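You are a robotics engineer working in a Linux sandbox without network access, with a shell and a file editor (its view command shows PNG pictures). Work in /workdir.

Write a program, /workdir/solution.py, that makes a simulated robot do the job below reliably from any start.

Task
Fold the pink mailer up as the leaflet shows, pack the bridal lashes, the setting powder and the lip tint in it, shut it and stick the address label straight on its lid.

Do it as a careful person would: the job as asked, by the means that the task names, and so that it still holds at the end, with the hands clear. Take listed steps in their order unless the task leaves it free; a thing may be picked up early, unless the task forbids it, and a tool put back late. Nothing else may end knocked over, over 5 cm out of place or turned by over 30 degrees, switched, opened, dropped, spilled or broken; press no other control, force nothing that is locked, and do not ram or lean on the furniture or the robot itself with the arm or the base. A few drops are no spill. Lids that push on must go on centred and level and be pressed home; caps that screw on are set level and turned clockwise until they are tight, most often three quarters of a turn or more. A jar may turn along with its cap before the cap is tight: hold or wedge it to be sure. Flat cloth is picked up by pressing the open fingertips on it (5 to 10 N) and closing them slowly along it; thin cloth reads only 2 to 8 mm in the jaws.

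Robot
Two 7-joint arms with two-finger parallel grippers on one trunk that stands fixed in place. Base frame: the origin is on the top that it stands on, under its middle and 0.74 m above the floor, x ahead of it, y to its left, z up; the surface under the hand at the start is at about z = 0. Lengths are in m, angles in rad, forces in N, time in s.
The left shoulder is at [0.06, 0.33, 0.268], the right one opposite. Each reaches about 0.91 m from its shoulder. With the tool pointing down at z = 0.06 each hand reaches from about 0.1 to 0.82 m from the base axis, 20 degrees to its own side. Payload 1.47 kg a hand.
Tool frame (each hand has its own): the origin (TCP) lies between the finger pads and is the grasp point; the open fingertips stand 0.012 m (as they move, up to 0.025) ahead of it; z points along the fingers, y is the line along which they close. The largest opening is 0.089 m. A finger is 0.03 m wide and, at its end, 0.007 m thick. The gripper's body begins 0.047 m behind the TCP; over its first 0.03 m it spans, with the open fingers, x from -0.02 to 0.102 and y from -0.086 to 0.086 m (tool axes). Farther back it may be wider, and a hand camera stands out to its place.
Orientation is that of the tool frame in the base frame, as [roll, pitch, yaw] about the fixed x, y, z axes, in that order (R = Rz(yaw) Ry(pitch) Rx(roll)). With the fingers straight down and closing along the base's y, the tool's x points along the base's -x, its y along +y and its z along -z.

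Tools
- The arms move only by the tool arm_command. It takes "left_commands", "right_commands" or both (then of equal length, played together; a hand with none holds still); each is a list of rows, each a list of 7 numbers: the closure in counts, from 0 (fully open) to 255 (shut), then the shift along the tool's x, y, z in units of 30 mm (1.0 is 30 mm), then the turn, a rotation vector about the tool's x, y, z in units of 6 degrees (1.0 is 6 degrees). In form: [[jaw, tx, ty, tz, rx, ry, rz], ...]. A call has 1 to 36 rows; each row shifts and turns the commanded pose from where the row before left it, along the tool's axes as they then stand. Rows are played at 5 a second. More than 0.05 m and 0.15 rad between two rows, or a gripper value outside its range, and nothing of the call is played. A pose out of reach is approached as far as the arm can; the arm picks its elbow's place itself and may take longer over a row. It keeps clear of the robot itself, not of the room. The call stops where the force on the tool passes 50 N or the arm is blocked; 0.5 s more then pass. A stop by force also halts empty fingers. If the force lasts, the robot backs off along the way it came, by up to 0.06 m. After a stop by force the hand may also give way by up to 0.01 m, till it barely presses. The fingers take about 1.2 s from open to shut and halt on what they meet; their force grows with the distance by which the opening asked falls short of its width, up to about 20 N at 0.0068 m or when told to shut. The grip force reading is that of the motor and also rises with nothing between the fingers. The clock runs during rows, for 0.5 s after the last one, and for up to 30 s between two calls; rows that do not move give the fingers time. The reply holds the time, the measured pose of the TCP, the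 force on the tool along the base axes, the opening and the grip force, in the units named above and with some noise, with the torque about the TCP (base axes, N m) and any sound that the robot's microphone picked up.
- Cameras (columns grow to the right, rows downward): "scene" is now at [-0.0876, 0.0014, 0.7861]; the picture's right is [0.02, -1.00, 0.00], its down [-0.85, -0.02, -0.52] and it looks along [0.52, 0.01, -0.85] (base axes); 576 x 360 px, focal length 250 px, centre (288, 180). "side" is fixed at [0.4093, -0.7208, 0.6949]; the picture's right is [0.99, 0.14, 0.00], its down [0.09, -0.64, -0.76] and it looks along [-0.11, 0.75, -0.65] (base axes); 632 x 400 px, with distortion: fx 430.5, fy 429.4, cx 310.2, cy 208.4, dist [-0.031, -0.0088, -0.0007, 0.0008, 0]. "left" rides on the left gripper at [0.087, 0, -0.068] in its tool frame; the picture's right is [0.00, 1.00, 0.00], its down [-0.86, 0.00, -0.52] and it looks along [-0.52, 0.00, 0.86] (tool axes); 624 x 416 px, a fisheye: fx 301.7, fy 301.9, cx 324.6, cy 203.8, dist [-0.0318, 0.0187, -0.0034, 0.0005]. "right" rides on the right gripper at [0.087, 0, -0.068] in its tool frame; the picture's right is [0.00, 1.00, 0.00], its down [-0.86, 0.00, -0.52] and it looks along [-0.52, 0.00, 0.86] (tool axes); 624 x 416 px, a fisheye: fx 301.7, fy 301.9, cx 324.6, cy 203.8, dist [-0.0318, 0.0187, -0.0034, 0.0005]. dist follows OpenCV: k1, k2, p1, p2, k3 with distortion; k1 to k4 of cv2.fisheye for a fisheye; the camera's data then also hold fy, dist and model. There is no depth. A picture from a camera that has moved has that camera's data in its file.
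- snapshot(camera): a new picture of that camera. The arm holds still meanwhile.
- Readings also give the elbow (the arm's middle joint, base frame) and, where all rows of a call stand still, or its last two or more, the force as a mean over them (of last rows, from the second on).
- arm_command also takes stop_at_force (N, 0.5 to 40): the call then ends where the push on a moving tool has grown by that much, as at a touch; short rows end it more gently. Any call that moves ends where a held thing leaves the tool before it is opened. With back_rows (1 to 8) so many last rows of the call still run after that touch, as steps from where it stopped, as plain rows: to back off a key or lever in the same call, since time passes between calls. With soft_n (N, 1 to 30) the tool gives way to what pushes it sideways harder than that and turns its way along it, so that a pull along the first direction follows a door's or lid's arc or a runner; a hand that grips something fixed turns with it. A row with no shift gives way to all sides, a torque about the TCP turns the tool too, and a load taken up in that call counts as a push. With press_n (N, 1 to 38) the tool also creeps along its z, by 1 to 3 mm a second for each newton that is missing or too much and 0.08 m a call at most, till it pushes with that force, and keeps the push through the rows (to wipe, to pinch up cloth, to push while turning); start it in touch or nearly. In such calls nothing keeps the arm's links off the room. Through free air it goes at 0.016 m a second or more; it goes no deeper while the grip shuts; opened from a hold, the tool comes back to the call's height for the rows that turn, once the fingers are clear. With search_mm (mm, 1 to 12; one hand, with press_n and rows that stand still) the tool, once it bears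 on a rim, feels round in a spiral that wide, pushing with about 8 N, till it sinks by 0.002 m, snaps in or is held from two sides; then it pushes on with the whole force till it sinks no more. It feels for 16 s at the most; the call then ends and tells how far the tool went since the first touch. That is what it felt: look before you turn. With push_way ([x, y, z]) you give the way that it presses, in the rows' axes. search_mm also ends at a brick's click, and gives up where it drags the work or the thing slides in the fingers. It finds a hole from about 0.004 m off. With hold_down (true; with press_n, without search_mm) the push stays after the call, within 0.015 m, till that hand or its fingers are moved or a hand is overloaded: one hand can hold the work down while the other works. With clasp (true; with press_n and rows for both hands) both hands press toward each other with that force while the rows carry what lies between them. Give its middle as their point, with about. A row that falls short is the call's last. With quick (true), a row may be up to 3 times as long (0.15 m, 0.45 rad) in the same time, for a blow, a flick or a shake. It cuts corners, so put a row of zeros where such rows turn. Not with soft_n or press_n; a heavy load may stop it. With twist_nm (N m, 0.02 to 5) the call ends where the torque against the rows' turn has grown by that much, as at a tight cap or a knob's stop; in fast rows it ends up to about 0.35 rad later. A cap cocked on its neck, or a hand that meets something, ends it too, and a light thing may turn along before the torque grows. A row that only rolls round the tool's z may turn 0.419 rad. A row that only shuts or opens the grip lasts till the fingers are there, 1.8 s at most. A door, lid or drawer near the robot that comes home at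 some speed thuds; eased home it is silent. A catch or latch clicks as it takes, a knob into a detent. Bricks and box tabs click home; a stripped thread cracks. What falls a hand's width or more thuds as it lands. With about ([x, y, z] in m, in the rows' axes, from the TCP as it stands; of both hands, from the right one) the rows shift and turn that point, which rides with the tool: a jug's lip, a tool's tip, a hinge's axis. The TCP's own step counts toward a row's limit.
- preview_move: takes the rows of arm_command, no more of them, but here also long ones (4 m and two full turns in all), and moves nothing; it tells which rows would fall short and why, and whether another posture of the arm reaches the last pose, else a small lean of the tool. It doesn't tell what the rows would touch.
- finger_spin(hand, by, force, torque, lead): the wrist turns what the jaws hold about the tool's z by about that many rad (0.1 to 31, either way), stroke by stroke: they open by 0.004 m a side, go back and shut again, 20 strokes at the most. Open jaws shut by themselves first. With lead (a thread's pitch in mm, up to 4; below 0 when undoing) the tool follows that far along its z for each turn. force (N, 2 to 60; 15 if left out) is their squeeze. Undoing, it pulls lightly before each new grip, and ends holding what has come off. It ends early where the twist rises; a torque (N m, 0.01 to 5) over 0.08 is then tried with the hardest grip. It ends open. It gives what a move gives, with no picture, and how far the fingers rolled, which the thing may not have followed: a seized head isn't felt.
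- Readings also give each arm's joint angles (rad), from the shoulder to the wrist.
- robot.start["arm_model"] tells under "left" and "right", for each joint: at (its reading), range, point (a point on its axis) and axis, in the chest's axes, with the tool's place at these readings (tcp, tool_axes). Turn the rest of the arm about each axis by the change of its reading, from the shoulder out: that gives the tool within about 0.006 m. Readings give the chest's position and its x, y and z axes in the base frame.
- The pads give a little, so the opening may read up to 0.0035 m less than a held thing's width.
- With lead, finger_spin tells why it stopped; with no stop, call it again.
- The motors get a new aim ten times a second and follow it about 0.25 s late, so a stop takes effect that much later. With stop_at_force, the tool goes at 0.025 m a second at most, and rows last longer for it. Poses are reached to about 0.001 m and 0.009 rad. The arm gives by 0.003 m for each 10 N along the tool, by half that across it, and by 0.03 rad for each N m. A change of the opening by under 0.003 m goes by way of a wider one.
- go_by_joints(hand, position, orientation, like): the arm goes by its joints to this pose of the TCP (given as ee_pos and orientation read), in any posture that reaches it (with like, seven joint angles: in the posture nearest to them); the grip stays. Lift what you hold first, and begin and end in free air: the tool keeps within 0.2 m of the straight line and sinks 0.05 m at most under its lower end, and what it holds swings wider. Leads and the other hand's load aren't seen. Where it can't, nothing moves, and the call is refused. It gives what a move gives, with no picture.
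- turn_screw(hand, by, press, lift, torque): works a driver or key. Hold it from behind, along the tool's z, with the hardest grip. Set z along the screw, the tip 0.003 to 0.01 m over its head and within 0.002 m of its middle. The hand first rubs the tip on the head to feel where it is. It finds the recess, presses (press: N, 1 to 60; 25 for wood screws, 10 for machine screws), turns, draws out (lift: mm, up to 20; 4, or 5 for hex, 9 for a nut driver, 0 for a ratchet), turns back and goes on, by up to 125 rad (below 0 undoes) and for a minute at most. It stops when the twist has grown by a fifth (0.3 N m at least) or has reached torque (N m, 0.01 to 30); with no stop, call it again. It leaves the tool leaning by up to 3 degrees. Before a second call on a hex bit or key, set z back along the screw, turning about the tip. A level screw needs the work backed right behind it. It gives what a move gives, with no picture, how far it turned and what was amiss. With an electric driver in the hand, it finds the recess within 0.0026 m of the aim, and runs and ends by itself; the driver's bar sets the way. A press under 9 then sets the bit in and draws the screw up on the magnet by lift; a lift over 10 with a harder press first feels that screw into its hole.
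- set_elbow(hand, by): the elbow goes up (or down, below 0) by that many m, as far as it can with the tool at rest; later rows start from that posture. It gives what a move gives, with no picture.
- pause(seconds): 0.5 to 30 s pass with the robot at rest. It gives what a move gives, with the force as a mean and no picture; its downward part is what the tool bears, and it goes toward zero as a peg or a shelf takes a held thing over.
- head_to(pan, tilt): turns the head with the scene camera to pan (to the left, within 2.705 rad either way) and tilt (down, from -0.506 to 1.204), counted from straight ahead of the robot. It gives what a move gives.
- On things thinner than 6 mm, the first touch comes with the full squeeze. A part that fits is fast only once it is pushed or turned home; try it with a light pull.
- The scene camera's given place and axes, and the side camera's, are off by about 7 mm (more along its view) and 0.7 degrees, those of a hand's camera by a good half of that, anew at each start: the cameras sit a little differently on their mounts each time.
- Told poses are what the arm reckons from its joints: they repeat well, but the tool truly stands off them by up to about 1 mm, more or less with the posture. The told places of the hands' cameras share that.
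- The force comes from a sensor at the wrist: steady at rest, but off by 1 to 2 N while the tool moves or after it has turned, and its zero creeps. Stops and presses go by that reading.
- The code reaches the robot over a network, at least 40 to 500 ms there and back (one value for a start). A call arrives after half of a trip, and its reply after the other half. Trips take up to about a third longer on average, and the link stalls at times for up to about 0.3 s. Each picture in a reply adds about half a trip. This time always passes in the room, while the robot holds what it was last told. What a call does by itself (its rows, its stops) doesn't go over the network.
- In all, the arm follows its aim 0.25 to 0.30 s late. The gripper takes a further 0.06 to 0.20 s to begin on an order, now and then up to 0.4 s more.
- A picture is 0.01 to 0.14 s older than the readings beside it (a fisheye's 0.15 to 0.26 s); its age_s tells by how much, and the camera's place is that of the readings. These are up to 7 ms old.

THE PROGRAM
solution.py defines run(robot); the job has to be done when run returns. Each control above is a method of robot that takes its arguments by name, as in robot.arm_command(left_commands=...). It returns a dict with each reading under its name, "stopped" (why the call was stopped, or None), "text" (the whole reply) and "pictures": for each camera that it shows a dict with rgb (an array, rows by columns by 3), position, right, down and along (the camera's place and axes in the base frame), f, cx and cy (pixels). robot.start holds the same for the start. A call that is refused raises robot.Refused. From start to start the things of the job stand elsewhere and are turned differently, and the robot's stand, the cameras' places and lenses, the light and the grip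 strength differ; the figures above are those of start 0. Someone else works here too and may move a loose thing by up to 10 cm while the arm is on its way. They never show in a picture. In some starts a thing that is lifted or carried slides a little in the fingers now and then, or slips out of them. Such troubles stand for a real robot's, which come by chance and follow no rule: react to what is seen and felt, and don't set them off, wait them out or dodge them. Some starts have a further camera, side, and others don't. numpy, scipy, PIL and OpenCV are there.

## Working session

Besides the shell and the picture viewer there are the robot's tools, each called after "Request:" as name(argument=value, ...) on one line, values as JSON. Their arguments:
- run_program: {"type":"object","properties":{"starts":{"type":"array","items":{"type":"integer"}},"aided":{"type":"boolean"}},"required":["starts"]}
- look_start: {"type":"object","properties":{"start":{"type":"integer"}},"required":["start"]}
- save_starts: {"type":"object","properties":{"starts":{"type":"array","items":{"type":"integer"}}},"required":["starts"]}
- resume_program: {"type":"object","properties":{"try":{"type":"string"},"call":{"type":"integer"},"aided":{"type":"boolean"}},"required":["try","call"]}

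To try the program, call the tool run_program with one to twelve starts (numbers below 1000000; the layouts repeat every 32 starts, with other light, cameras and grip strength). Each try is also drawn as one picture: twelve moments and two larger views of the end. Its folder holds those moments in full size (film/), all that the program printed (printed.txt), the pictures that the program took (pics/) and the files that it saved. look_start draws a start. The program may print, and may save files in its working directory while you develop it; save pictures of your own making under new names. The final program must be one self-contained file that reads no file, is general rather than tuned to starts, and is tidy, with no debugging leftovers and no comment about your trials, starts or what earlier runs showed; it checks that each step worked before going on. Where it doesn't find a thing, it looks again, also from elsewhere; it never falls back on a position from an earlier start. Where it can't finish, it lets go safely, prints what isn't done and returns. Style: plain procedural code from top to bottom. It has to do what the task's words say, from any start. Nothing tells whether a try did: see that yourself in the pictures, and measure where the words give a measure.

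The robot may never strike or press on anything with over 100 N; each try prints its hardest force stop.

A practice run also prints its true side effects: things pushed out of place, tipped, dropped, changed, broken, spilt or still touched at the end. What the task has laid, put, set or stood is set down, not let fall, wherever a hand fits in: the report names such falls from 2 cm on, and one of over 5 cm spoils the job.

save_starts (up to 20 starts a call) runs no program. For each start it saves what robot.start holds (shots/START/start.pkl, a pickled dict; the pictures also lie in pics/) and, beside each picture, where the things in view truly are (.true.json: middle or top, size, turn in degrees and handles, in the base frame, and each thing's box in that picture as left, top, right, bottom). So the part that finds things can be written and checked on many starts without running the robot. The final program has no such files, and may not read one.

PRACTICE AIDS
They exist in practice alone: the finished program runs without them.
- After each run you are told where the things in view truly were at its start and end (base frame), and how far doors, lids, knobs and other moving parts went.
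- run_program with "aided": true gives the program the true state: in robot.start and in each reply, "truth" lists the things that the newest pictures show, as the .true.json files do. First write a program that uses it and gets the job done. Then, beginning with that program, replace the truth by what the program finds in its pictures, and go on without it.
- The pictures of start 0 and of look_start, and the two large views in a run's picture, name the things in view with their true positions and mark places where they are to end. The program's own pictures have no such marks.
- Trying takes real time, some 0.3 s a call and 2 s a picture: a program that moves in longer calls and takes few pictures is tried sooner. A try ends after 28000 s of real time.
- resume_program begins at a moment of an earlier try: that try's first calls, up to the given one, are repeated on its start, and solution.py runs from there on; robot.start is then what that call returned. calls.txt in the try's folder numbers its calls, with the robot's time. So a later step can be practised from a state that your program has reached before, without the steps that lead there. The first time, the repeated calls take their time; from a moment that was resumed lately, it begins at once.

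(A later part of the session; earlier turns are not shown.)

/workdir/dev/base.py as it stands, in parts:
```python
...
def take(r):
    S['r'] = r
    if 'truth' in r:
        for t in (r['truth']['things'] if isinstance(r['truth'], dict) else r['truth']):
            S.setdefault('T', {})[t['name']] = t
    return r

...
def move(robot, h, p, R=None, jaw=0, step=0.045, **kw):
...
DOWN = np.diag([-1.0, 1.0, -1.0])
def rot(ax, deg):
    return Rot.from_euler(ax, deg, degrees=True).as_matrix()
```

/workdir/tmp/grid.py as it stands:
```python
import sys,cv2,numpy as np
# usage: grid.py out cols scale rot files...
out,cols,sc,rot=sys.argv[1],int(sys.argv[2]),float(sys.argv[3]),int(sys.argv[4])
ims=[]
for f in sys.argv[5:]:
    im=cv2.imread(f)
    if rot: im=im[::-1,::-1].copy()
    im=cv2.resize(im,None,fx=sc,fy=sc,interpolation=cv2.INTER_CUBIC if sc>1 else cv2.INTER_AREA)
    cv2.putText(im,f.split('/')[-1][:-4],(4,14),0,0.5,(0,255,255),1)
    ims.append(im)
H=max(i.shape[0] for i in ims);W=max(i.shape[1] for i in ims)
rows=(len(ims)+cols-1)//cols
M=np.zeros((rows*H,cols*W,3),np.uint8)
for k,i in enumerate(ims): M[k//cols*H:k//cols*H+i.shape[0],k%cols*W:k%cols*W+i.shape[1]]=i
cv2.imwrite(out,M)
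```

```bash
cd /workdir && sed -i 's/num=\[\];/num=[(0,1e-4)];/' tmp/t.py && python3 tmp/t.py | tail -34
```

```text
14 [ 0.222 -0.029] 116.0 [('addres', [0.318, -0.229], -8), ('lip ti', [-0.362, 0.101], 76)] None
15 [0.312 0.064] 109.1 [('addres', [0.302, -0.187], 5), ('lip ti', [-0.33, 0.13], -19)] None
16 [0.13  0.165] -60.0 [('addres', [0.31, -0.224], -9), ('lip ti', [-0.295, 0.139], -30)] None
17 [0.313 0.013] 119.0 [('addres', [0.277, -0.144], -65), ('lip ti', [-0.352, 0.128], 65)] None
18 [0.069 0.164] -87.7 [('addres', [0.348, 0.018], 21), ('lip ti', [-0.316, 0.051], -5), ('leafle', [-0.002, 0.455], 10), ('label ', [0.326, 0.075], 21)] [0.12, 0.118, 0.075]
19 [0.111 0.164] -64.6 [('addres', [0.227, -0.187], -22), ('lip ti', [-0.349, 0.144], -23), ('leafle', [0.125, 0.412], -23)] None
20 [0.208 0.062] 97.2 [('addres', [0.346, -0.125], -4), ('lip ti', [-0.411, -0.006], 91)] None
21 [ 0.295 -0.008] 117.4 [('addres', [0.244, -0.242], -1), ('lip ti', [-0.34, 0.174], -27)] None
22 [ 0.315 -0.002] 60.1 [('addres', [0.282, 0.085], 34), ('lip ti', [-0.345, -0.178], 30), ('label ', [0.248, 0.136], 34)] [0.12, 0.118, 0.075]
23 [ 0.122 -0.159] -107.8 [('addres', [0.339, 0.041], 26), ('lip ti', [-0.326, -0.125], 18), ('leafle', [-0.169, 0.372], 27), ('label ', [0.313, 0.095], 26)] [0.12, 0.118, 0.075]
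24 [0.185 0.027] 93.1 [('addres', [0.369, -0.123], -10), ('lip ti', [-0.393, -0.066], 89)] None
25 [ 0.261 -0.016] 95.5 [('addres', [0.338, -0.077], -13), ('lip ti', [-0.407, 0.012], -93)] None
26 [0.313 0.026] 116.3 [('addres', [0.29, -0.178], -38), ('lip ti', [-0.283, 0.143], -26)] None
27 [ 0.237 -0.061] 73.2 [('addres', [0.397, 0.072], 29), ('lip ti', [-0.324, -0.168], -81)] None
28 [0.28  0.045] 83.8 [('addres', [0.326, 0.002], 13), ('lip ti', [-0.379, -0.017], 7)] None
29 [ 0.127 -0.141] -106.4 [('addres', [0.37, 0.001], 33), ('lip ti', [-0.311, -0.111], 17), ('leafle', [-0.142, 0.394], 12)] None
30 [ 0.289 -0.054] 87.6 [('addres', [0.353, -0.038], 29), ('lip ti', [-0.329, -0.031], 4)] None
31 [0.329 0.065] 126.0 [('addres', [0.223, -0.202], -40), ('lip ti', [-0.28, 0.22], 143)] None
pink mailer back wall            [ 0.  51.5  2.  -0.1 86.2  2.   0.   0.   0. ]
pink mailer front wall           [  0.1 -51.8   2.    0.1 -85.9   2.    0.    0.    0. ]
pink mailer left back ear        [ -89.8   86.7    2.  -112.7   84.5    2.  -129.3   80.6    2. ]
pink mailer left front ear       [ -89.9  -86.9    2.  -112.7  -84.6    2.  -129.3  -80.9    2. ]
pink mailer left inner wall      [-169.2   -0.     2.  -202.8   -0.1    2.  -229.2    0.     2. ]
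pink mailer left lid wing        [ -82.   168.8    2.  -107.4  169.6    2.  -133.9  178.9    2. ]
pink mailer left outer wall      [ -93.3   -0.1    2.  -128.    -0.     2.     0.     0.     0. ]
pink mailer left wall top        [-162.4   -0.2    2.  -165.9   -0.2    2.     0.     0.     0. ]
pink mailer lid                  [ -0.  120.4   2.   -0.1 170.3   2.    0.    0.    0. ]
pink mailer right back ear       [ 90.   86.7   2.  112.8  84.5   2.  129.6  80.7   2. ]
pink mailer right front ear      [ 90.  -86.9   2.  112.7 -84.6   2.  129.3 -80.9   2. ]
pink mailer right inner wall     [169.3  -0.    2.  202.9  -0.    2.  229.2  -0.1   2. ]
pink mailer right lid wing       [ 82.  168.8   2.  107.4 169.8   2.  134.  179.    2. ]
pink mailer right outer wall     [ 93.3  -0.    2.  128.   -0.2   2.    0.    0.    0. ]
pink mailer right wall top       [162.3  -0.2   2.  165.9  -0.2   2.    0.    0.    0. ]
pink mailer tuck flap            [ -0.1 220.1   2.    0.1 251.1   2.    0.  274.3   2. ]
```

```bash
cd /workdir && cat > dev/e1.py <<'E'
import time
def run(robot):
    take(robot.start)
    R = rot('y', 31) @ DOWN
    move(robot, 'left', [0.35, 0.35, 0.3])
    for p in ([0.36, 0.05, 0.2],[0.22, 0.05, 0.17],[0.36, -0.08, 0.07],[0.4, 0.05, 0.04]):
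        r = move(robot, 'right', p, rot('y', 20) @ DOWN)
        print(r['text'][-600:-150])
        robot.snapshot(camera='right')
    # look at the other gripper
    move(robot, 'right', [0.38, -0.12, 0.2], DOWN)
    r = move(robot, 'right', [0.38, -0.05, 0.15], rot('z', 90) @ rot('y', -59) @ DOWN)
    print(r['text'])
    for jaw in (0, 128, 255):
        r = move(robot, 'left', [0.38, 0.13, 0.08], rot('z', -90) @ DOWN, jaw=jaw)
        r = move(robot, 'left', [0.38, 0.13, 0.08], rot('z', -90) @ DOWN, jaw=jaw)
        r = take(robot.pause(seconds=1))
        print(r['left_opening'], r['left_ee_pos'], r['left_orientation'])
        robot.snapshot(camera='right')
    for jaw in (255, 0):
        r = move(robot, 'left', [0.38, 0.13, 0.08], DOWN, jaw=jaw)
        r = take(robot.pause(seconds=1.5))
        print(r['left_opening'], r['left_ee_pos'], r['left_orientation'])
        robot.snapshot(camera='right')
    robot.snapshot(camera='scene')
    robot.snapshot(camera='side')
E
cat dev/base.py dev/e1.py > solution.py
```

```text
(no output)
```

Request:
run_program(starts=[0], aided=true)

```text
start 0: the program ran to its end; ended at 43 s after 31 calls; force stops 0; side effects: none; picture: runs/005_start0/film.png
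truly, at the start (base frame, m): pink mailer middle [0.304, 0.05, 0.002], turned 94.0 degrees; bridal lashes middle [0.377, -0.289, 0.013], turned 89.0 degrees; pink mailer inside top [0.3, 0.05, 0.003], turned 94.0 degrees; setting powder middle [0.221, -0.285, 0.013], turned 89.0 degrees; lip tint middle [0.299, -0.287, 0.014], turned 89.0 degrees; address label middle [0.313, 0.386, 0.076], turned 79.0 degrees; pink mailer right front ear middle [0.381, 0.168, 0.002], turned to -0.0 degrees (shut 90.0, open 0.0); pink mailer front wall middle [0.39, 0.056, 0.002], turned to 0.0 degrees (shut 90.0, open 0.0); pink mailer right outer wall middle [0.296, 0.178, 0.002], turned to -0.0 degrees (shut 90.0, open 0.0); order tray middle [0.297, -0.287, 0.006], turned 89.0 degrees; pink mailer right wall top middle [0.294, 0.215, 0.002], turned to -0.0 degrees (shut 90.0, open 0.0); pink mailer left inner wall middle [0.317, -0.152, 0.002], turned to -0.0 degrees (shut 90.0, open 0.0); pink mailer right inner wall middle [0.291, 0.252, 0.002], turned to -0.0 degrees (shut 90.0, open 0.0); pink mailer left front ear middle [0.396, -0.057, 0.002], turned to -0.0 degrees (shut 90.0, open 0.0); pink mailer left wall top middle [0.315, -0.116, 0.002], turned to -0.0 degrees (shut 90.0, open 0.0); pink mailer right back ear middle [0.213, 0.157, 0.002], turned to 0.0 degrees (shut 90.0, open 0.0)
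truly, at the end (base frame, m): pink mailer middle [0.304, 0.05, 0.002], turned 94.0 degrees; bridal lashes middle [0.377, -0.289, 0.013], turned 89.0 degrees; pink mailer inside top [0.3, 0.05, 0.003], turned 94.0 degrees; setting powder middle [0.221, -0.285, 0.013], turned 89.0 degrees; lip tint middle [0.299, -0.287, 0.014], turned 89.0 degrees; address label middle [0.313, 0.385, 0.076], turned 79.0 degrees; pink mailer right front ear middle [0.381, 0.168, 0.002], turned to -0.0 degrees (shut 90.0, open 0.0); pink mailer front wall middle [0.39, 0.056, 0.002], turned to 0.0 degrees (shut 90.0, open 0.0); pink mailer right outer wall middle [0.296, 0.178, 0.002], turned to -0.0 degrees (shut 90.0, open 0.0); pink mailer right wall top middle [0.294, 0.215, 0.002], turned to -0.0 degrees (shut 90.0, open 0.0); pink mailer left front ear middle [0.396, -0.057, 0.002], turned to -0.0 degrees (shut 90.0, open 0.0); pink mailer right inner wall middle [0.291, 0.252, 0.002], turned to -0.0 degrees (shut 90.0, open 0.0); pink mailer left outer wall middle [0.313, -0.078, 0.002], turned to -0.0 degrees (shut 90.0, open 0.0); pink mailer left wall top middle [0.315, -0.116, 0.002], turned to -0.0 degrees (shut 90.0, open 0.0); pink mailer right back ear middle [0.213, 0.157, 0.002], turned to 0.0 degrees (shut 90.0, open 0.0); pink mailer left inner wall middle [0.317, -0.152, 0.002], turned to -0.0 degrees (shut 90.0, open 0.0)
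truly, parts that move: pink mailer right front ear turns from 90 (shut) to 0 (open) degrees: -0 at the start, -0 to -0 on the way, -0 at the end; pink mailer front wall turns from 90 (shut) to 0 (open) degrees: 0 at the start, 0 to 0 on the way, 0 at the end; pink mailer right outer wall turns from 90 (shut) to 0 (open) degrees: -0 at the start, -0 to -0 on the way, -0 at the end; pink mailer right wall top turns from 90 (shut) to 0 (open) degrees: -0 at the start, -0 to -0 on the way, -0 at the end; pink mailer left inner wall turns from 90 (shut) to 0 (open) degrees: -0 at the start, -0 to -0 on the way, -0 at the end; pink mailer right inner wall turns from 90 (shut) to 0 (open) degrees: -0 at the start, -0 to -0 on the way, -0 at the end; pink mailer left front ear turns from 90 (shut) to 0 (open) degrees: -0 at the start, -0 to -0 on the way, -0 at the end; pink mailer left wall top turns from 90 (shut) to 0 (open) degrees: -0 at the start, -0 to -0 on the way, -0 at the end
.5]
right_ft_torque: [0.04, -0.02, -0.01]
right_opening: 0.0888
right_grasp_force: 0.1
right_joint angles: [1.525, 0.012, -0.503, 2.197, 0.332, 1.14, -2.29]
right_elbow: [0.088, -0.282, 0.5599]
right joints allow a turn about the tool's z of
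gles: [0.597, -0.756, -0.473, 2.393, -0.321, 1.454, -2.862]
left_elbow: [-0.0651, 0.444, 0.5131]
right_ee_pos: [0.3612, -0.0797, 0.0691]
right_orientation: [3.14, -0.349, -3.14]
right_force: [-0.7, -0.1, -0.6]
right_ft_torque: [0.01, -0.08, -0.01]
right_opening: 0.0888
right_grasp_force: 0.1
right_joint angles: [1.293, 0.281, -0.716, 2.241, 0.433, 1.037, -2.861]
right_elbow: [0.1259, -0.2249, 0.538]
right joints allow a turn about the tool's z of
 angles: [0.597, -0.756, -0.473, 2.393, -0.321, 1.454, -2.862]
left_elbow: [-0.0651, 0.444, 0.5131]
right_ee_pos: [0.4005, 0.0498, 0.0409]
right_orientation: [-3.14, -0.346, 3.141]
right_force: [-0.7, 0.2, -0.3]
right_ft_torque: [-0.02, -0.09, 0.01]
right_opening: 0.0888
right_grasp_force: 0.1
right_joint angles: [1.216, 0.656, -0.555, 1.77, 0.606, 1.162, -2.777]
right_elbow: [0.1602, -0.139, 0.473]
right joints allow a turn about the tool's z of
time_s: 15.9
left_ee_pos: [0.3506, 0.3502, 0.2996]
left_orientation: [-3.142, 0.0, 3.142]
left_force: [0.2, -0.1, 0.2]
left_ft_torque: [0.03, 0.02, 0.0]
left_opening: 0.0888
left_grasp_force: 0.1
left_joint angles: [0.597, -0.756, -0.473, 2.393, -0.319, 1.454, -2.862]
left_elbow: [-0.0651, 0.444, 0.5131]
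right_ee_pos: [0.3803, -0.065, 0.1599]
right_orientation: [2.936, 0.822, -2.033]
right_force: [1.0, 0.1, -0.3]
right_ft_torque: [0.02, 0.07, 0.08]
right_opening: 0.0888
right_grasp_force: 0.1
right_joint angles: [1.77, -1.482, -1.574, 2.693, -1.456, 0.651, -3.063]
right_elbow: [0.1691, -0.606, 0.2941]
right hand out of reach, approached as far as the arm can: row 11 (row 11: joint 7 at its end (1 is at the shoulder); short by 0.005 m and 0.105 rad)
right joints allow a turn about the tool's z of: [6.283, 0.0]
chest position: [0.0001, -0.0, 0.268]
chest axes: [[1.0, 0.0001, 0.0], [-0.0001, 1.0, 0.0], [0.0, 0.0, 1.0]]
head pan, tilt: [0.019, 1.025]
stopped stopped in row 12 (left hand): the arm was blocked (forearm on something outside); the commanded pose is now the measured one
0.0888 [0.3774, 0.1511, 0.1007] [-3.142, 0.007, 1.717]
0.0439 [0.3778, 0.1522, 0.1015] [-3.14, 0.007, 1.722]
0.0 [0.3778, 0.1522, 0.1014] [-3.14, 0.007, 1.724]
0.0 [0.3787, 0.1295, 0.0795] [3.14, 0.0, 3.138]
0.0888 [0.3799, 0.1306, 0.0801] [-3.137, 0.0, 3.138]
```

```bash
cd /workdir && python3 tmp/grid.py tmp/a.png 3 1 0 $(ls runs/005_start0/pics/*.png | tail -n +5)
```

```text
(no output)
```

View /workdir/tmp/a.png

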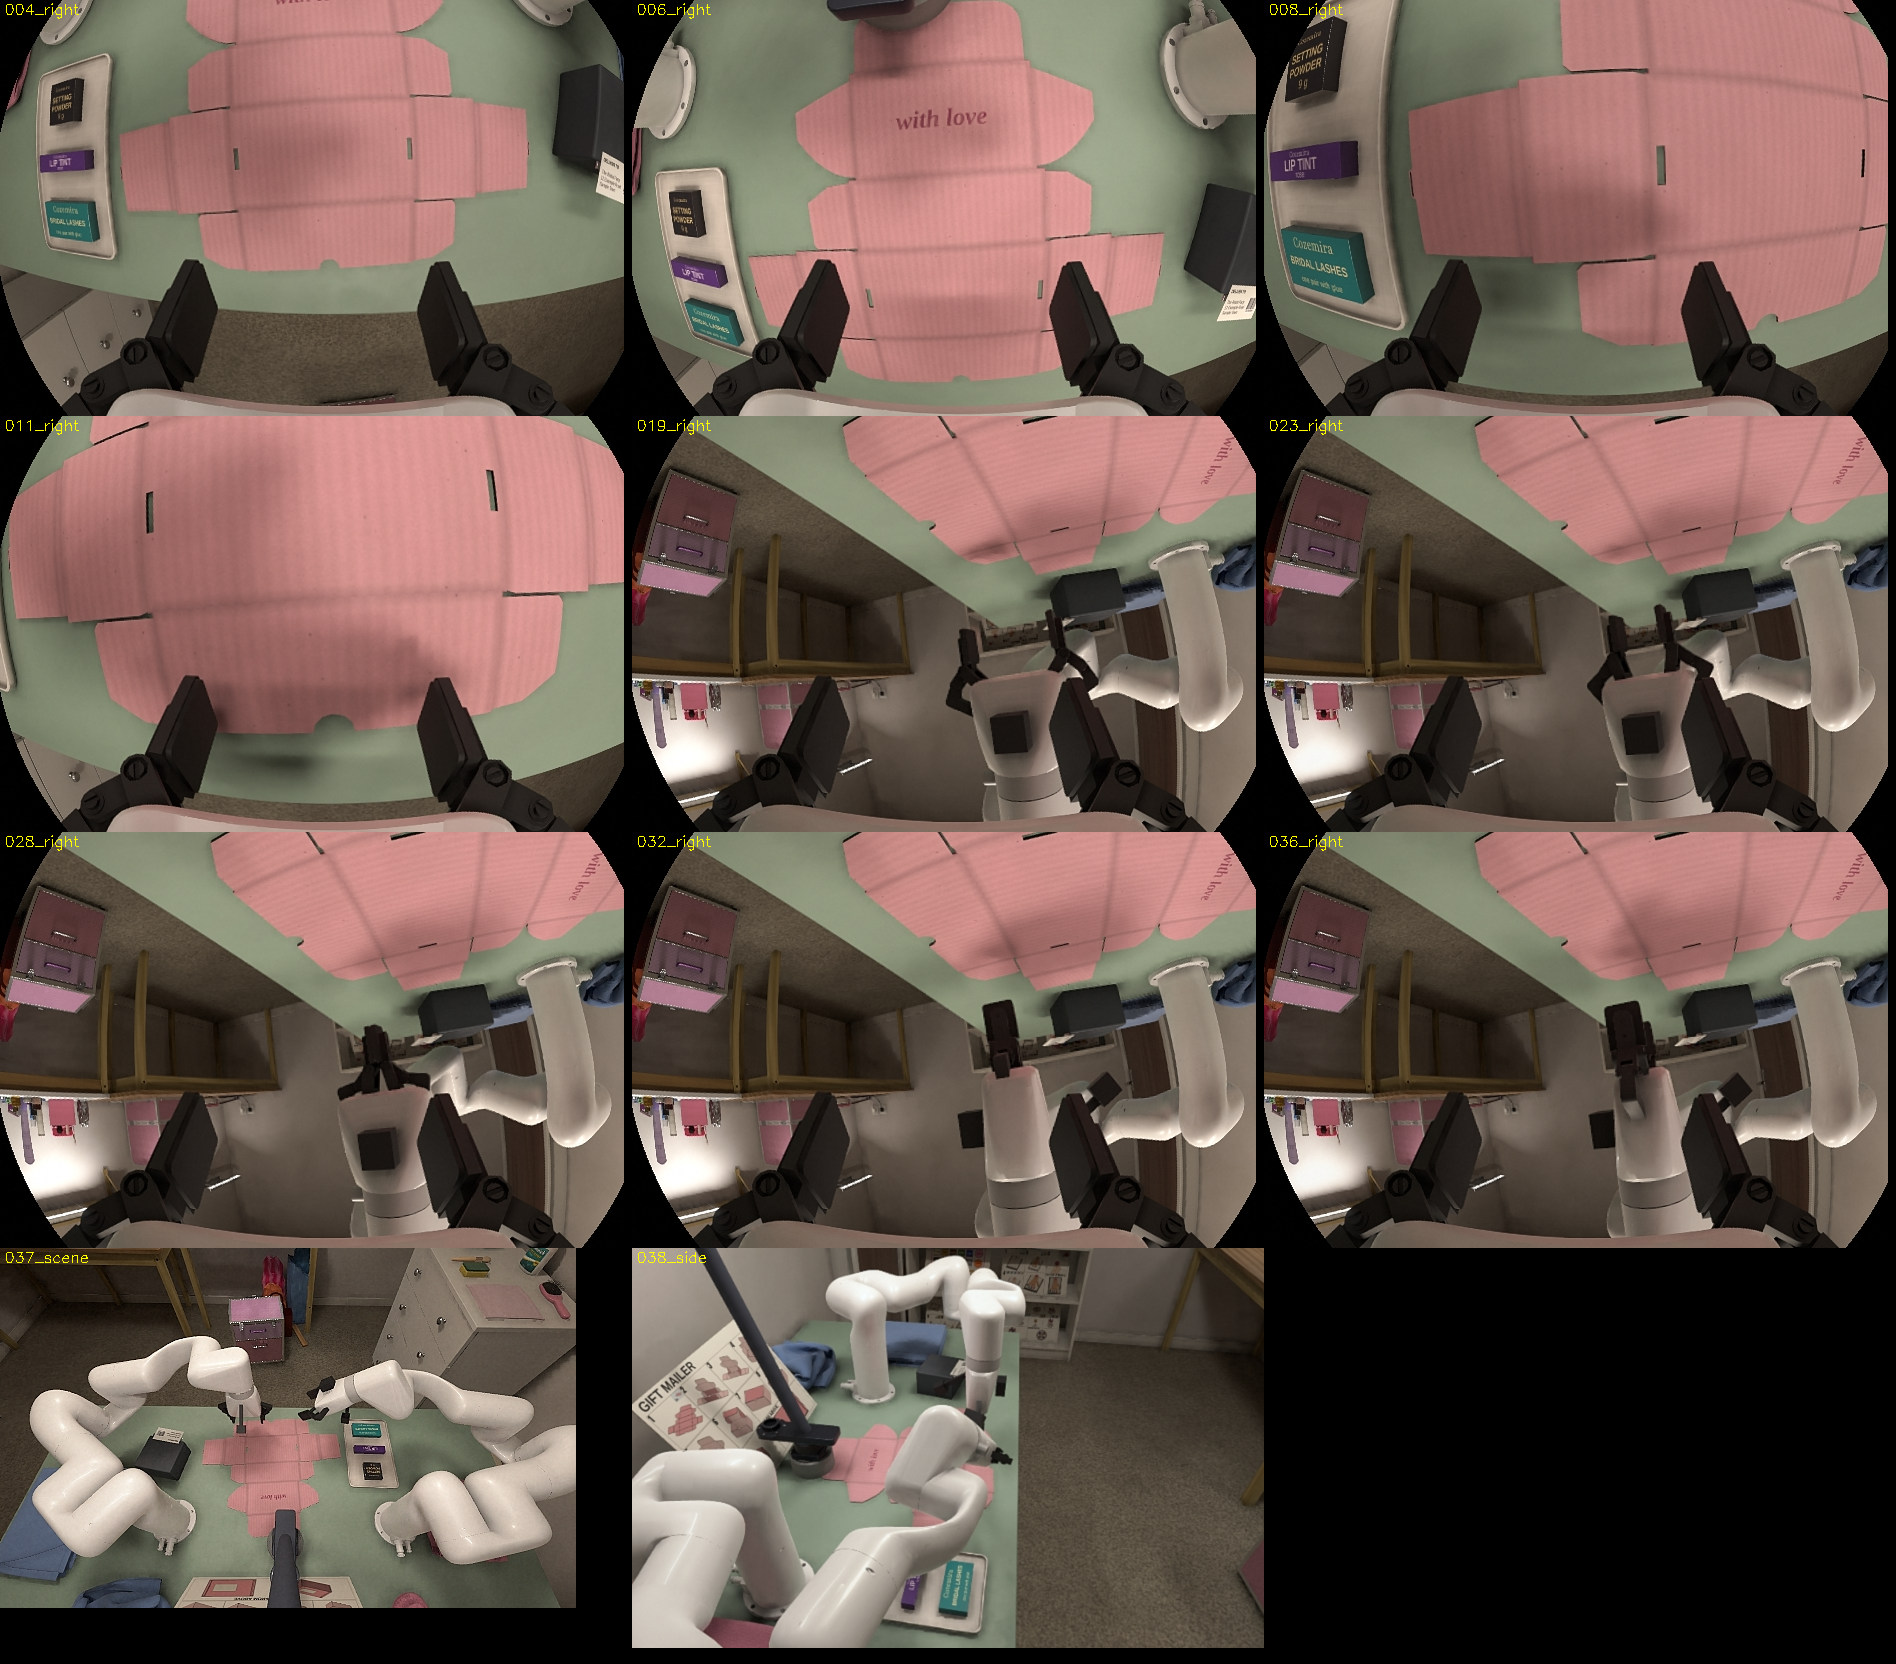

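```bash
cd /workdir
cat > dev/base.py <<'E'
import numpy as np
import cv2
from scipy.spatial.transform import Rotation as Rot
np.set_printoptions(suppress=True, precision=4, linewidth=170)

S = {'cmd': {}, 'jaw': {}, 'T': {}}
HANDS = ('left', 'right')

def take(r):
    if 'left_ee_pos' in r:
        S['r'] = r
    for t in r.get('truth', []):
        S['T'][t['name'].replace('pink mailer ', '')] = t
    S['seen'] = [t['name'].replace('pink mailer ', '') for t in r.get('truth', [])]
    return r

def begin(robot):
    S['robot'] = robot
    take(robot.start)
    if 'r' not in S:
        take(robot.pause(seconds=0.5))
    for h in HANDS:
        S['cmd'][h] = pose(h)
        S['jaw'][h] = 255 * (1 - S['r'][h + '_opening'] / 0.0888) if S['r'][h + '_grasp_force'] < 5 else 255

def pose(h):
    r = S['r']
    return np.array(r[h + '_ee_pos']), Rot.from_euler('xyz', r[h + '_orientation']).as_matrix()

def rot(ax, deg):
    return Rot.from_euler(ax, deg, degrees=True).as_matrix()

def line(a, b, step=0.04, turn=0.12, n=None):
    rv = Rot.from_matrix(a[1].T @ b[1]).as_rotvec()
    d = np.array(b[0]) - a[0]
    n = n or max(1, int(np.ceil(max(np.linalg.norm(d) / step, np.linalg.norm(rv) / turn))))
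    return [(a[0] + d * i / n, a[1] @ Rot.from_rotvec(rv * i / n).as_matrix()) for i in range(1, n + 1)]

def play(paths, **kw):
    n = max(len(p) for p in paths.values())
    for i in range(0, n, 36):
        args = {}
        for h, path in paths.items():
            rows = []
            for k in range(i, min(n, i + 36)):
                w = path[min(k, len(path) - 1)]
                p0, R0 = S['cmd'][h]
                if len(w) > 2:
                    S['jaw'][h] = w[2]
                rows.append([float(np.clip(S['jaw'][h], 0, 255))] + (R0.T @ (w[0] - p0) / 0.03).tolist() + (np.degrees(Rot.from_matrix(R0.T @ w[1]).as_rotvec()) / 6).tolist())
                S['cmd'][h] = (np.array(w[0]), w[1])
            args[h + '_commands'] = rows
        r = take(S['robot'].arm_command(**args, **kw))
        odd = [l for l in r['text'].split('\n') if not l.startswith(('time_s', 'left_', 'right_', 'chest', 'head')) and 'joints allow' not in l]
        if odd and not kw.get('stop_at_force'):
            print('   !', ' | '.join(odd)[:400])
        if r['stopped'] or 'out of reach' in r['text'] or 'press_n' in kw or 'soft_n' in kw:
            for h in paths:
                S['cmd'][h] = pose(h)
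            break
    return r

def move(h, p, R=None, jaw=None, step=0.04, turn=0.12, **kw):
    if jaw is not None:
        S['jaw'][h] = jaw
    return play({h: line(S['cmd'][h], (np.array(p, float), S['cmd'][h][1] if R is None else R), step, turn)}, **kw)

def snap(c):
    return take(S['robot'].snapshot(camera=c))['pictures'][c]

def angles():
    return ' '.join(f"{''.join(w[0] for w in n.split())}={S['T'][n]['now']:.0f}" for n in sorted(S['seen']) if 'now' in S['T'][n]) + f" c={S['T']['pink mailer']['centre']} yaw={S['T']['pink mailer']['yaw']} tilt={S['T']['pink mailer']['tilt']}"

DOWN = np.diag([-1.0, 1.0, -1.0])
OUT = np.diag([1.0, -1.0, -1.0])
E
cat > dev/e1.py <<'E'
def run(robot):
    begin(robot)
    h = 'right'
    P = np.array([0.14, -0.14, 0.0])
    move(h, [0.3, -0.14, 0.2], rot('z', -100) @ DOWN, jaw=255)
    R0 = rot('z', 30) @ OUT
    move(h, [0.3, -0.14, 0.2], R0)
    P = np.array([0.40, -0.14, 0.0])
    for jaw, lst in ((255, [(0,0),(10,0),(20,0),(35,0),(50,0),(65,0),(-20,0),(-50,0),(0,-10),(0,-20),(0,-35),(0,-50),(0,-65),(0,20)]), (128, [(0,0)]), (190, [(0,0)]), (64, [(0,0)]), (0, [(0,0),(10,0),(20,0),(35,0),(50,0)])):
        for a, b in lst:
            R = R0 @ rot('x', a) @ rot('y', -b)
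            move(h, P + [0, 0, 0.075], R, jaw=jaw)
            move(h, P + [0, 0, 0.04 if jaw and abs(a) < 60 else 0.07], R)
            e = pose(h)[0] - S['cmd'][h][0]
            f0 = np.array(S['r'][h + '_force'])
            r = move(h, P + [0, 0, 0.005], R, step=0.002, stop_at_force=3)
            if a == 0 and b == 0 and jaw == 255: print(r['text'])
            p, Rm = pose(h)
            f = np.array(r[h + '_force']) - f0
            print(jaw, r[h + '_opening'], a, b, 'z', p[2], 'down in tool', -Rm[2], 'f', f, 'err', e * 1000)
            move(h, p + [0, 0, 0.03])
E
cat dev/base.py dev/e1.py > solution.py
```

```text
(no output)
```

Request:
run_program(starts=[0])

```text
start 0: the program ran to its end; ended at 157 s after 90 calls; force stops 0; side effects: none; picture: runs/006_start0/film.png
truly, at the start (base frame, m): pink mailer middle [0.304, 0.05, 0.002], turned 94.0 degrees; bridal lashes middle [0.377, -0.289, 0.013], turned 89.0 degrees; pink mailer inside top [0.3, 0.05, 0.003], turned 94.0 degrees; setting powder middle [0.221, -0.285, 0.013], turned 89.0 degrees; lip tint middle [0.299, -0.287, 0.014], turned 89.0 degrees; address label middle [0.313, 0.386, 0.076], turned 79.0 degrees; pink mailer right front ear middle [0.381, 0.168, 0.002], turned to -0.0 degrees (shut 90.0, open 0.0); pink mailer front wall middle [0.39, 0.056, 0.002], turned to 0.0 degrees (shut 90.0, open 0.0); pink mailer right outer wall middle [0.296, 0.178, 0.002], turned to -0.0 degrees (shut 90.0, open 0.0); order tray middle [0.297, -0.287, 0.006], turned 89.0 degrees; pink mailer right wall top middle [0.294, 0.215, 0.002], turned to -0.0 degrees (shut 90.0, open 0.0); pink mailer left inner wall middle [0.317, -0.152, 0.002], turned to -0.0 degrees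 (shut 90.0, open 0.0); pink mailer right inner wall middle [0.291, 0.252, 0.002], turned to -0.0 degrees (shut 90.0, open 0.0); pink mailer left front ear middle [0.396, -0.057, 0.002], turned to -0.0 degrees (shut 90.0, open 0.0); pink mailer left wall top middle [0.315, -0.116, 0.002], turned to -0.0 degrees (shut 90.0, open 0.0); pink mailer right back ear middle [0.213, 0.157, 0.002], turned to 0.0 degrees (shut 90.0, open 0.0)
truly, at the end (base frame, m): pink mailer middle [0.304, 0.05, 0.002], turned 94.0 degrees; bridal lashes middle [0.377, -0.289, 0.013], turned 89.0 degrees; pink mailer inside top [0.3, 0.05, 0.003], turned 94.0 degrees; setting powder middle [0.221, -0.285, 0.013], turned 89.0 degrees; lip tint middle [0.299, -0.287, 0.014], turned 89.0 degrees; address label middle [0.313, 0.386, 0.076], turned 79.0 degrees; pink mailer left front ear middle [0.396, -0.057, 0.002], turned to 0.0 degrees (shut 90.0, open 0.0); pink mailer left inner wall middle [0.317, -0.152, 0.002], turned to -0.0 degrees (shut 90.0, open 0.0); pink mailer left wall top middle [0.315, -0.116, 0.002], turned to 0.1 degrees (shut 90.0, open 0.0); pink mailer left outer wall middle [0.313, -0.078, 0.002], turned to -0.0 degrees (shut 90.0, open 0.0); order tray middle [0.297, -0.287, 0.006], turned 89.0 degrees; pink mailer left back ear middle [0.227, -0.068, 0.002], turned to -0.0 degrees (shut 90.0, open 0.0); pink mailer front wall middle [0.39, 0.056, 0.002], turned to 0.0 degrees (shut 90.0, open 0.0); pink mailer back wall middle [0.218, 0.044, 0.002], turned to -0.0 degrees (shut 90.0, open 0.0); pink mailer left lid wing middle [0.142, -0.068, 0.002], turned to -0.0 degrees (shut 90.0, open 0.0); pink mailer right front ear middle [0.381, 0.168, 0.002], turned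 to 0.0 degrees (shut 90.0, open 0.0)
truly, parts that move: pink mailer right front ear turns from 90 (shut) to 0 (open) degrees: -0 at the start, -0 to -0 on the way, 0 at the end; pink mailer front wall turns from 90 (shut) to 0 (open) degrees: 0 at the start, 0 to 0 on the way, 0 at the end; pink mailer right outer wall turns from 90 (shut) to 0 (open) degrees: -0 at the start, -0 to -0 on the way, -0 at the end; pink mailer right wall top turns from 90 (shut) to 0 (open) degrees: -0 at the start, -0 to -0 on the way, -0 at the end; pink mailer left inner wall turns from 90 (shut) to 0 (open) degrees: -0 at the start, -0 to -0 on the way, -0 at the end; pink mailer right inner wall turns from 90 (shut) to 0 (open) degrees: -0 at the start, -0 to -0 on the way, -0 at the end; pink mailer left front ear turns from 90 (shut) to 0 (open) degrees: -0 at the start, -0 to -0 on the way, 0 at the end; pink mailer left wall top turns from 90 (shut) to 0 (open) degrees: -0 at the start, -0 to 0.1 on the way, 0.1 at the end
.84, -3.142]
chest position: [0.0001, -0.0, 0.268]
chest axes: [[1.0, 0.0, 0.0], [0.0, 1.0, 0.0], [0.0, 0.0, 1.0]]
head pan, tilt: [0.019, 1.025]
stopped in row 9 (right hand): the force on the tool changed by as much as was asked; the commanded pose now lies on the row's line, as far along as the tool got
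255 0.0 0 0 z 0.0253 down in tool [-0.      0.0016  1.    ] f [-2.1  3.   0.1] err [ 0.  -0.1  0. ]
255 0.0 10 0 z 0.0257 down in tool [0.     0.1717 0.9851] f [ 1.   0.  -0.9] err [ 0.4 -0.3  0.4]
255 0.0 20 0 z 0.0251 down in tool [0.001  0.3435 0.9392] f [-0.5 -0.5  1.2] err [-0.4  0.   0.2]
255 0.0 35 0 z 0.023 down in tool [0.002  0.5725 0.8199] f [ 1.2 -0.2  0.6] err [-0.3  0.4  0.3]
255 0.0 50 0 z 0.0208 down in tool [-0.002   0.7692  0.639 ] f [ 1.1 -0.6  1.4] err [ 0.  -0.1  0.2]
255 0.0 65 0 z 0.031 down in tool [0.002  0.9042 0.427 ] f [ 0.7 -0.3  1.4] err [0.6 0.2 0.3]
255 0.0 -20 0 z 0.0251 down in tool [ 0.     -0.3425  0.9395] f [-4.6  1.3 -1.6] err [ 0.   0.2 -0.2]
255 0.0 -50 0 z 0.0209 down in tool [-0.006  -0.7647  0.6444] f [-0.5 -0.2  0.9] err [-0.1  0.1 -0.4]
255 0.0 0 -10 z 0.0276 down in tool [-0.1702 -0.0006  0.9854] f [2.4 0.6 1.4] err [-0.1 -0.3  0.1]
255 0.0 0 -20 z 0.0292 down in tool [-0.3438  0.0015  0.939 ] f [-0.6 -0.4  0.2] err [0.  0.5 0.2]
255 0.0 0 -35 z 0.0299 down in tool [-0.5712 -0.0013  0.8208] f [0.7 0.9 0.6] err [-0.3 -0.3  0. ]
255 0.0 0 -50 z 0.0286 down in tool [-0.7663 -0.0036  0.6425] f [ 0.1 -0.6  1.8] err [0.5 0.2 0.2]
255 0.0 0 -65 z 0.025 down in tool [-0.9065 -0.0015  0.4221] f [ 0.  -0.2  1.1] err [-0.5 -0.5  0.2]
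255 0.0 0 20 z 0.0291 down in tool [0.342  0.0062 0.9397] f [-0.2 -0.4 -1.6] err [ 0.   0.3 -0.6]
128 0.0446 0 0 z 0.0244 down in tool [-0.     -0.0036  1.    ] f [-0.6  0.4  1. ] err [-0.5 -0.3 -0.7]
190 0.0224 0 0 z 0.0259 down in tool [-0.004   0.0036  1.    ] f [-0.5 -0.9  1. ] err [-0.3  0.3 -0.3]
64 0.0673 0 0 z 0.0203 down in tool [ 0.002  -0.0016  1.    ] f [0.2 0.1 0.9] err [ 0.   0.3 -0.1]
0 0.0888 0 0 z 0.0157 down in tool [0.002  0.0006 1.    ] f [ 0.8 -0.8  0.9] err [-0.1 -0.2 -0.2]
0 0.0888 10 0 z 0.0212 down in tool [-0.      0.1717  0.9851] f [-0.5  0.5  1.1] err [-0.4  0.1 -0.5]
0 0.0888 20 0 z 0.0289 down in tool [-0.002   0.3435  0.9392] f [-0.4  0.3  1.4] err [-0.7  0.2  0. ]
0 0.0888 35 0 z 0.0384 down in tool [-0.      0.5692  0.8222] f [0.8 0.  0.8] err [ 0.3 -0.2  0.1]
0 0.0888 50 0 z 0.0475 down in tool [-0.      0.766   0.6428] f [0.9 0.1 2.1] err [-0.7 -0.3 -0.2]
```

```bash
cd /workdir
cat >> dev/base.py <<'E'

def frame(c, yaw):
    S['c'] = np.array([c[0], c[1], 0.0]); S['M'] = rot('z', yaw)

def W(x, y, z):
    return S['c'] + S['M'] @ np.array([x, y, z]) / 1000

def tool(az, pitch=0, roll=0):
    """camera side toward az (mailer frame); pitch>0: fingers swing toward the camera side"""
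    return S['M'] @ rot('z', az) @ OUT @ rot('y', pitch) @ rot('x', roll)

def at(p, R, tip=(0, 0, 25)):
    return (W(*p) - R @ np.array(tip) / 1000, R)

def go(h, w, **kw):
    return move(h, w[0], w[1], **kw)

def F(h):
    return np.round(S['M'].T @ np.array(S['r'][h + '_force']), 1)

def tipof(h, tip=(0, 0, 25)):
    p, R = pose(h)
    return np.round(S['M'].T @ (p + R @ np.array(tip) / 1000 - S['c']) * 1000, 1)

def rep(tag=''):
    print(tag, 'L', tipof('left'), F('left'), 'R', tipof('right'), F('right'), angles())
E
cat > dev/e1.py <<'E'
def run(robot):
    begin(robot)
    frame([0.304, 0.05], 93.7)
    RL = tool(180, 35)
    RR = tool(0, 0)
    go('left', at((150, 20, 200), tool(-180+90-170, 0)), jaw=255)
    go('left', at((150, 20, 200), RL), jaw=255)
    go('left', at((60, 20, 20), RL, (-16, 0, 25)))
    go('left', at((60, 20, -2), RL, (-16, 0, 25)), step=0.004)
    rep('hold')
    go('right', at((-250, -130, 200), tool(50, 0)), jaw=255)
    go('right', at((-50, -135, 30), RR), jaw=255)
    go('right', at((-50, -135, 0.3), RR), step=0.006)
    rep('down')
    for y in (-127, -126, -125, -124, -123):
        go('right', at((-50, y, 0.3), RR), step=0.002)
        rep(y)
    L = 123 - 51.5 - 5
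    for a in (4, 8, 15, 25, 35, 45, 60):
        go('right', at((-50, -56.5 - L * np.cos(np.radians(a)), 0.3 + L * np.sin(np.radians(min(a, 45)))), RR), step=0.003)
        rep(a)
    for y in (-75, -59, -75, -90, -105):
        go('right', at((-50, y, 45), RR), step=0.005)
        rep(y)
    snap('side'); snap('left')
    print(S['r']['text'])
E
cat dev/base.py dev/e1.py > solution.py
```

```text
(no output)
```

Request:
run_program(starts=[0], aided=true)

```text
start 0: the program ran to its end; ended at 39 s after 26 calls; force stops 0; side effects: gift is still touched; picture: runs/007_start0/film.png
truly, at the start (base frame, m): pink mailer middle [0.304, 0.05, 0.002], turned 94.0 degrees; bridal lashes middle [0.377, -0.289, 0.013], turned 89.0 degrees; pink mailer inside top [0.3, 0.05, 0.003], turned 94.0 degrees; setting powder middle [0.221, -0.285, 0.013], turned 89.0 degrees; lip tint middle [0.299, -0.287, 0.014], turned 89.0 degrees; address label middle [0.313, 0.386, 0.076], turned 79.0 degrees; pink mailer right front ear middle [0.381, 0.168, 0.002], turned to -0.0 degrees (shut 90.0, open 0.0); pink mailer front wall middle [0.39, 0.056, 0.002], turned to 0.0 degrees (shut 90.0, open 0.0); pink mailer right outer wall middle [0.296, 0.178, 0.002], turned to -0.0 degrees (shut 90.0, open 0.0); order tray middle [0.297, -0.287, 0.006], turned 89.0 degrees; pink mailer right wall top middle [0.294, 0.215, 0.002], turned to -0.0 degrees (shut 90.0, open 0.0); pink mailer left inner wall middle [0.317, -0.152, 0.002], turned to -0.0 degrees (shut 90.0, open 0.0); pink mailer right inner wall middle [0.291, 0.252, 0.002], turned to -0.0 degrees (shut 90.0, open 0.0); pink mailer left front ear middle [0.396, -0.057, 0.002], turned to -0.0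 degrees (shut 90.0, open 0.0); pink mailer left wall top middle [0.315, -0.116, 0.002], turned to -0.0 degrees (shut 90.0, open 0.0); pink mailer right back ear middle [0.213, 0.157, 0.002], turned to 0.0 degrees (shut 90.0, open 0.0)
truly, at the end (base frame, m): pink mailer middle [0.304, 0.049, 0.002], turned 93.0 degrees; bridal lashes middle [0.377, -0.289, 0.013], turned 89.0 degrees; pink mailer inside top [0.3, 0.049, 0.003], turned 93.0 degrees; setting powder middle [0.221, -0.285, 0.013], turned 89.0 degrees; lip tint middle [0.299, -0.287, 0.014], turned 89.0 degrees; pink mailer right outer wall middle [0.297, 0.177, 0.002], turned to 0.0 degrees (shut 90.0, open 0.0); pink mailer front wall middle [0.39, 0.054, 0.002], turned to 0.0 degrees (shut 90.0, open 0.0); pink mailer right back ear middle [0.213, 0.157, 0.002], turned to 0.0 degrees (shut 90.0, open 0.0); pink mailer back wall middle [0.218, 0.044, 0.002], turned to 0.0 degrees (shut 90.0, open 0.0); pink mailer left front ear middle [0.395, -0.058, 0.002], turned to -0.0 degrees (shut 90.0, open 0.0); pink mailer right front ear middle [0.382, 0.167, 0.002], turned to 0.0 degrees (shut 90.0, open 0.0); pink mailer right inner wall middle [0.292, 0.252, 0.002], turned to -0.0 degrees (shut 90.0, open 0.0); pink mailer left outer wall middle [0.312, -0.079, 0.002], turned to 0.0 degrees (shut 90.0, open 0.0); pink mailer right lid wing middle [0.128, 0.147, 0.002], turned to 0.0 degrees (shut 90.0, open 0.0); pink mailer lid middle [0.134, 0.039, 0.002], turned to -0.0 degrees (shut 90.0, open 0.0); pink mailer left wall top middle [0.314, -0.116, 0.002], turned to -0.0 degrees (shut 90.0, open 0.0)
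truly, parts that move: pink mailer right front ear turns from 90 (shut) to 0 (open) degrees: -0 at the start, -0 to -0 on the way, 0 at the end; pink mailer front wall turns from 90 (shut) to 0 (open) degrees: 0 at the start, 0 to 0.3 on the way, 0 at the end; pink mailer right outer wall turns from 90 (shut) to 0 (open) degrees: -0 at the start, -0 to -0 on the way, 0 at the end; pink mailer right wall top turns from 90 (shut) to 0 (open) degrees: -0 at the start, -0 to -0 on the way, -0 at the end; pink mailer left inner wall turns from 90 (shut) to 0 (open) degrees: -0 at the start, -0 to -0 on the way, -0 at the end; pink mailer right inner wall turns from 90 (shut) to 0 (open) degrees: -0 at the start, -0 to -0 on the way, -0 at the end; pink mailer left front ear turns from 90 (shut) to 0 (open) degrees: -0 at the start, -0 to -0 on the way, -0 at the end; pink mailer left wall top turns from 90 (shut) to 0 (open) degrees: -0 at the start, -0 to -0 on the way, -0 at the end
 rbe=0 rfe=0 riw=-0 rlw=0 row=0 rwt=-0 c=[0.304, 0.049, 0.002] yaw=93.0 tilt=0
25 L [45.7 19.5 10.6] [3.6 4.  7.9] R [ -49.8 -117.1   28.8] [-2.1 -1.9  0.7] bw=0 fw=0 lfe=-0 low=0 rbe=0 rfe=0 riw=-0 rlw=0 row=0 rwt=-0 c=[0.304, 0.049, 0.002] yaw=93.0 tilt=0
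35 L [45.7 19.5 10.6] [3.6 4.  8. ] R [ -50.1 -111.4   38.8] [-2.3 -2.2  0.3] bw=0 fw=0 lfe=-0 low=0 rbe=0 rfe=0 riw=-0 rlw=0 row=0 rwt=-0 c=[0.304, 0.049, 0.002] yaw=93.0 tilt=0
45 L [45.7 19.5 10.6] [3.6 4.1 7.9] R [ -50.  -103.9   47.4] [-2.1 -1.7  0.1] bw=0 fw=0 lfe=-0 low=0 rbe=0 rfe=0 riw=-0 rlw=0 row=0 rwt=-0 c=[0.304, 0.049, 0.002] yaw=93.0 tilt=0
60 L [45.7 19.5 10.6] [3.4 4.1 7.9] R [-49.1 -89.3  47.5] [-2.3 -2.   0.6] bw=0 fw=0 lfe=-0 low=0 rbe=0 rfe=0 riw=-0 rlw=0 row=0 rwt=-0 c=[0.304, 0.049, 0.002] yaw=93.0 tilt=0
-75 L [45.7 19.5 10.6] [3.5 3.9 7.7] R [-49.7 -74.6  44.7] [-2.1 -1.7  0.2] bw=0 fw=0 lfe=-0 low=0 lwt=-0 rbe=0 rfe=0 riw=-0 row=0 rwt=-0 c=[0.304, 0.049, 0.002] yaw=93.0 tilt=0
-59 L [45.7 19.5 10.6] [3.1 4.  7.7] R [-49.6 -58.9  45.1] [-2.2 -2.1  0.4] bw=0 fw=0 lfe=-0 low=0 lwt=-0 rbe=0 rfe=0 riw=-0 row=0 rwt=-0 c=[0.304, 0.049, 0.002] yaw=93.0 tilt=0
-75 L [45.7 19.4 10.6] [3.6 3.8 7.9] R [-49.8 -75.4  44.9] [-2.5 -2.2  0.1] bw=0 fw=0 lfe=-0 low=0 lwt=-0 rbe=0 rfe=0 riw=-0 row=0 rwt=-0 c=[0.304, 0.049, 0.002] yaw=93.0 tilt=0
-90 L [45.7 19.4 10.6] [3.3 3.9 7.8] R [-50.2 -90.3  45.1] [-2.1 -1.7  0.3] bw=0 fw=0 lfe=-0 low=0 rbe=0 rfe=0 riw=-0 rlw=0 row=0 rwt=-0 c=[0.304, 0.049, 0.002] yaw=93.0 tilt=0
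-105 L [45.7 19.4 10.6] [3.2 3.7 7.7] R [ -50.1 -105.    45.3] [-2.2 -1.8  0.5] bw=0 fw=0 lfe=-0 low=0 rbe=0 rfe=0 riw=-0 rlw=0 row=0 rwt=-0 c=[0.304, 0.049, 0.002] yaw=93.0 tilt=0
time_s: 37.9
left_ee_pos: [0.2807, 0.1088, 0.031]
left_orientation: [-3.138, -0.618, -1.506]
left_force: [-3.9, 3.0, 7.7]
left_ft_torque: [-0.49, -0.25, 0.18]
left_opening: 0.0
left_grasp_force: 14.0
left_joint angles: [0.716, -0.086, -0.056, 2.882, 1.768, 0.452, -2.536]
left_elbow: [0.0831, 0.3142, 0.5641]
right_ee_pos: [0.4121, 0.0067, 0.0703]
right_orientation: [-3.138, -0.005, 1.637]
right_force: [1.9, -2.1, 0.5]
right_ft_torque: [0.32, 0.29, -0.01]
right_opening: 0.0
right_grasp_force: 15.3
right_joint angles: [1.304, 0.342, -0.553, 2.159, 0.284, 0.709, -1.079]
right_elbow: [0.124, -0.2021, 0.5289]
right joints allow a turn about the tool's z of: [4.538, -2.094]
chest position: [0.0001, -0.0, 0.268]
chest axes: [[1.0, 0.0, 0.0001], [0.0, 1.0, 0.0], [-0.0001, 0.0, 1.0]]
head pan, tilt: [0.019, 1.025]
```

```bash
cd /workdir; head -12 runs/007_start0/printed.txt | sed 's/[a-z]*=-\?0 //g'
```

```text
hold L [46.  19.4 10.6] [4.2 3.7 7.9] R [-317.4  -57.1  296.5] [-0.1 -0.3  0.1] c=[0.305, 0.05, 0.002] yaw=94.0 tilt=0
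down L [45.9 19.4 10.6] [3.7 3.6 7.7] R [ -49.4 -135.3    0.6] [-2.  -2.1  0.8] c=[0.305, 0.05, 0.002] yaw=94.0 tilt=0
-127 L [45.9 19.4 10.6] [3.8 3.7 7.8] R [ -49.9 -128.1    0.9] [-2.3 -4.3  0.4] c=[0.305, 0.05, 0.002] yaw=94.0 tilt=0
-126 L [45.8 19.6 10.6] [3.8 4.1 8.1] R [ -50.2 -126.6    2.4] [-2.9 -2.6  3.4] c=[0.304, 0.049, 0.002] yaw=93.0 tilt=0
-125 L [45.8 19.6 10.6] [3.9 4.1 8. ] R [ -50.1 -126.5    2.5] [-3.2 -3.3  4. ] c=[0.304, 0.049, 0.002] yaw=93.0 tilt=0
-124 L [45.8 19.6 10.6] [3.7 4.1 8. ] R [ -49.7 -125.5    2.9] [-2.8 -4.1  3.9] c=[0.304, 0.049, 0.002] yaw=93.0 tilt=0
-123 L [45.8 19.6 10.6] [3.7 4.2 8. ] R [ -49.2 -124.7    3.3] [-2.7 -3.7  3.2] c=[0.304, 0.049, 0.002] yaw=93.0 tilt=0
4 L [45.8 19.6 10.6] [3.8 4.1 8. ] R [ -49.5 -122.4    5.2] [-2.2 -2.   0.4] c=[0.304, 0.049, 0.002] yaw=93.0 tilt=0
8 L [45.8 19.6 10.6] [3.6 4.2 7.9] R [ -49.5 -122.7   10.2] [-1.9 -1.9  0.2] c=[0.304, 0.049, 0.002] yaw=93.0 tilt=0
15 L [45.7 19.5 10.6] [3.7 4.2 7.9] R [ -49.7 -121.3   17.4] [-2.1 -1.7  0.2] c=[0.304, 0.049, 0.002] yaw=93.0 tilt=0
25 L [45.7 19.5 10.6] [3.6 4.  7.9] R [ -49.8 -117.1   28.8] [-2.1 -1.9  0.7] c=[0.304, 0.049, 0.002] yaw=93.0 tilt=0
35 L [45.7 19.5 10.6] [3.6 4.  8. ] R [ -50.1 -111.4   38.8] [-2.3 -2.2  0.3] c=[0.304, 0.049, 0.002] yaw=93.0 tilt=0
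```

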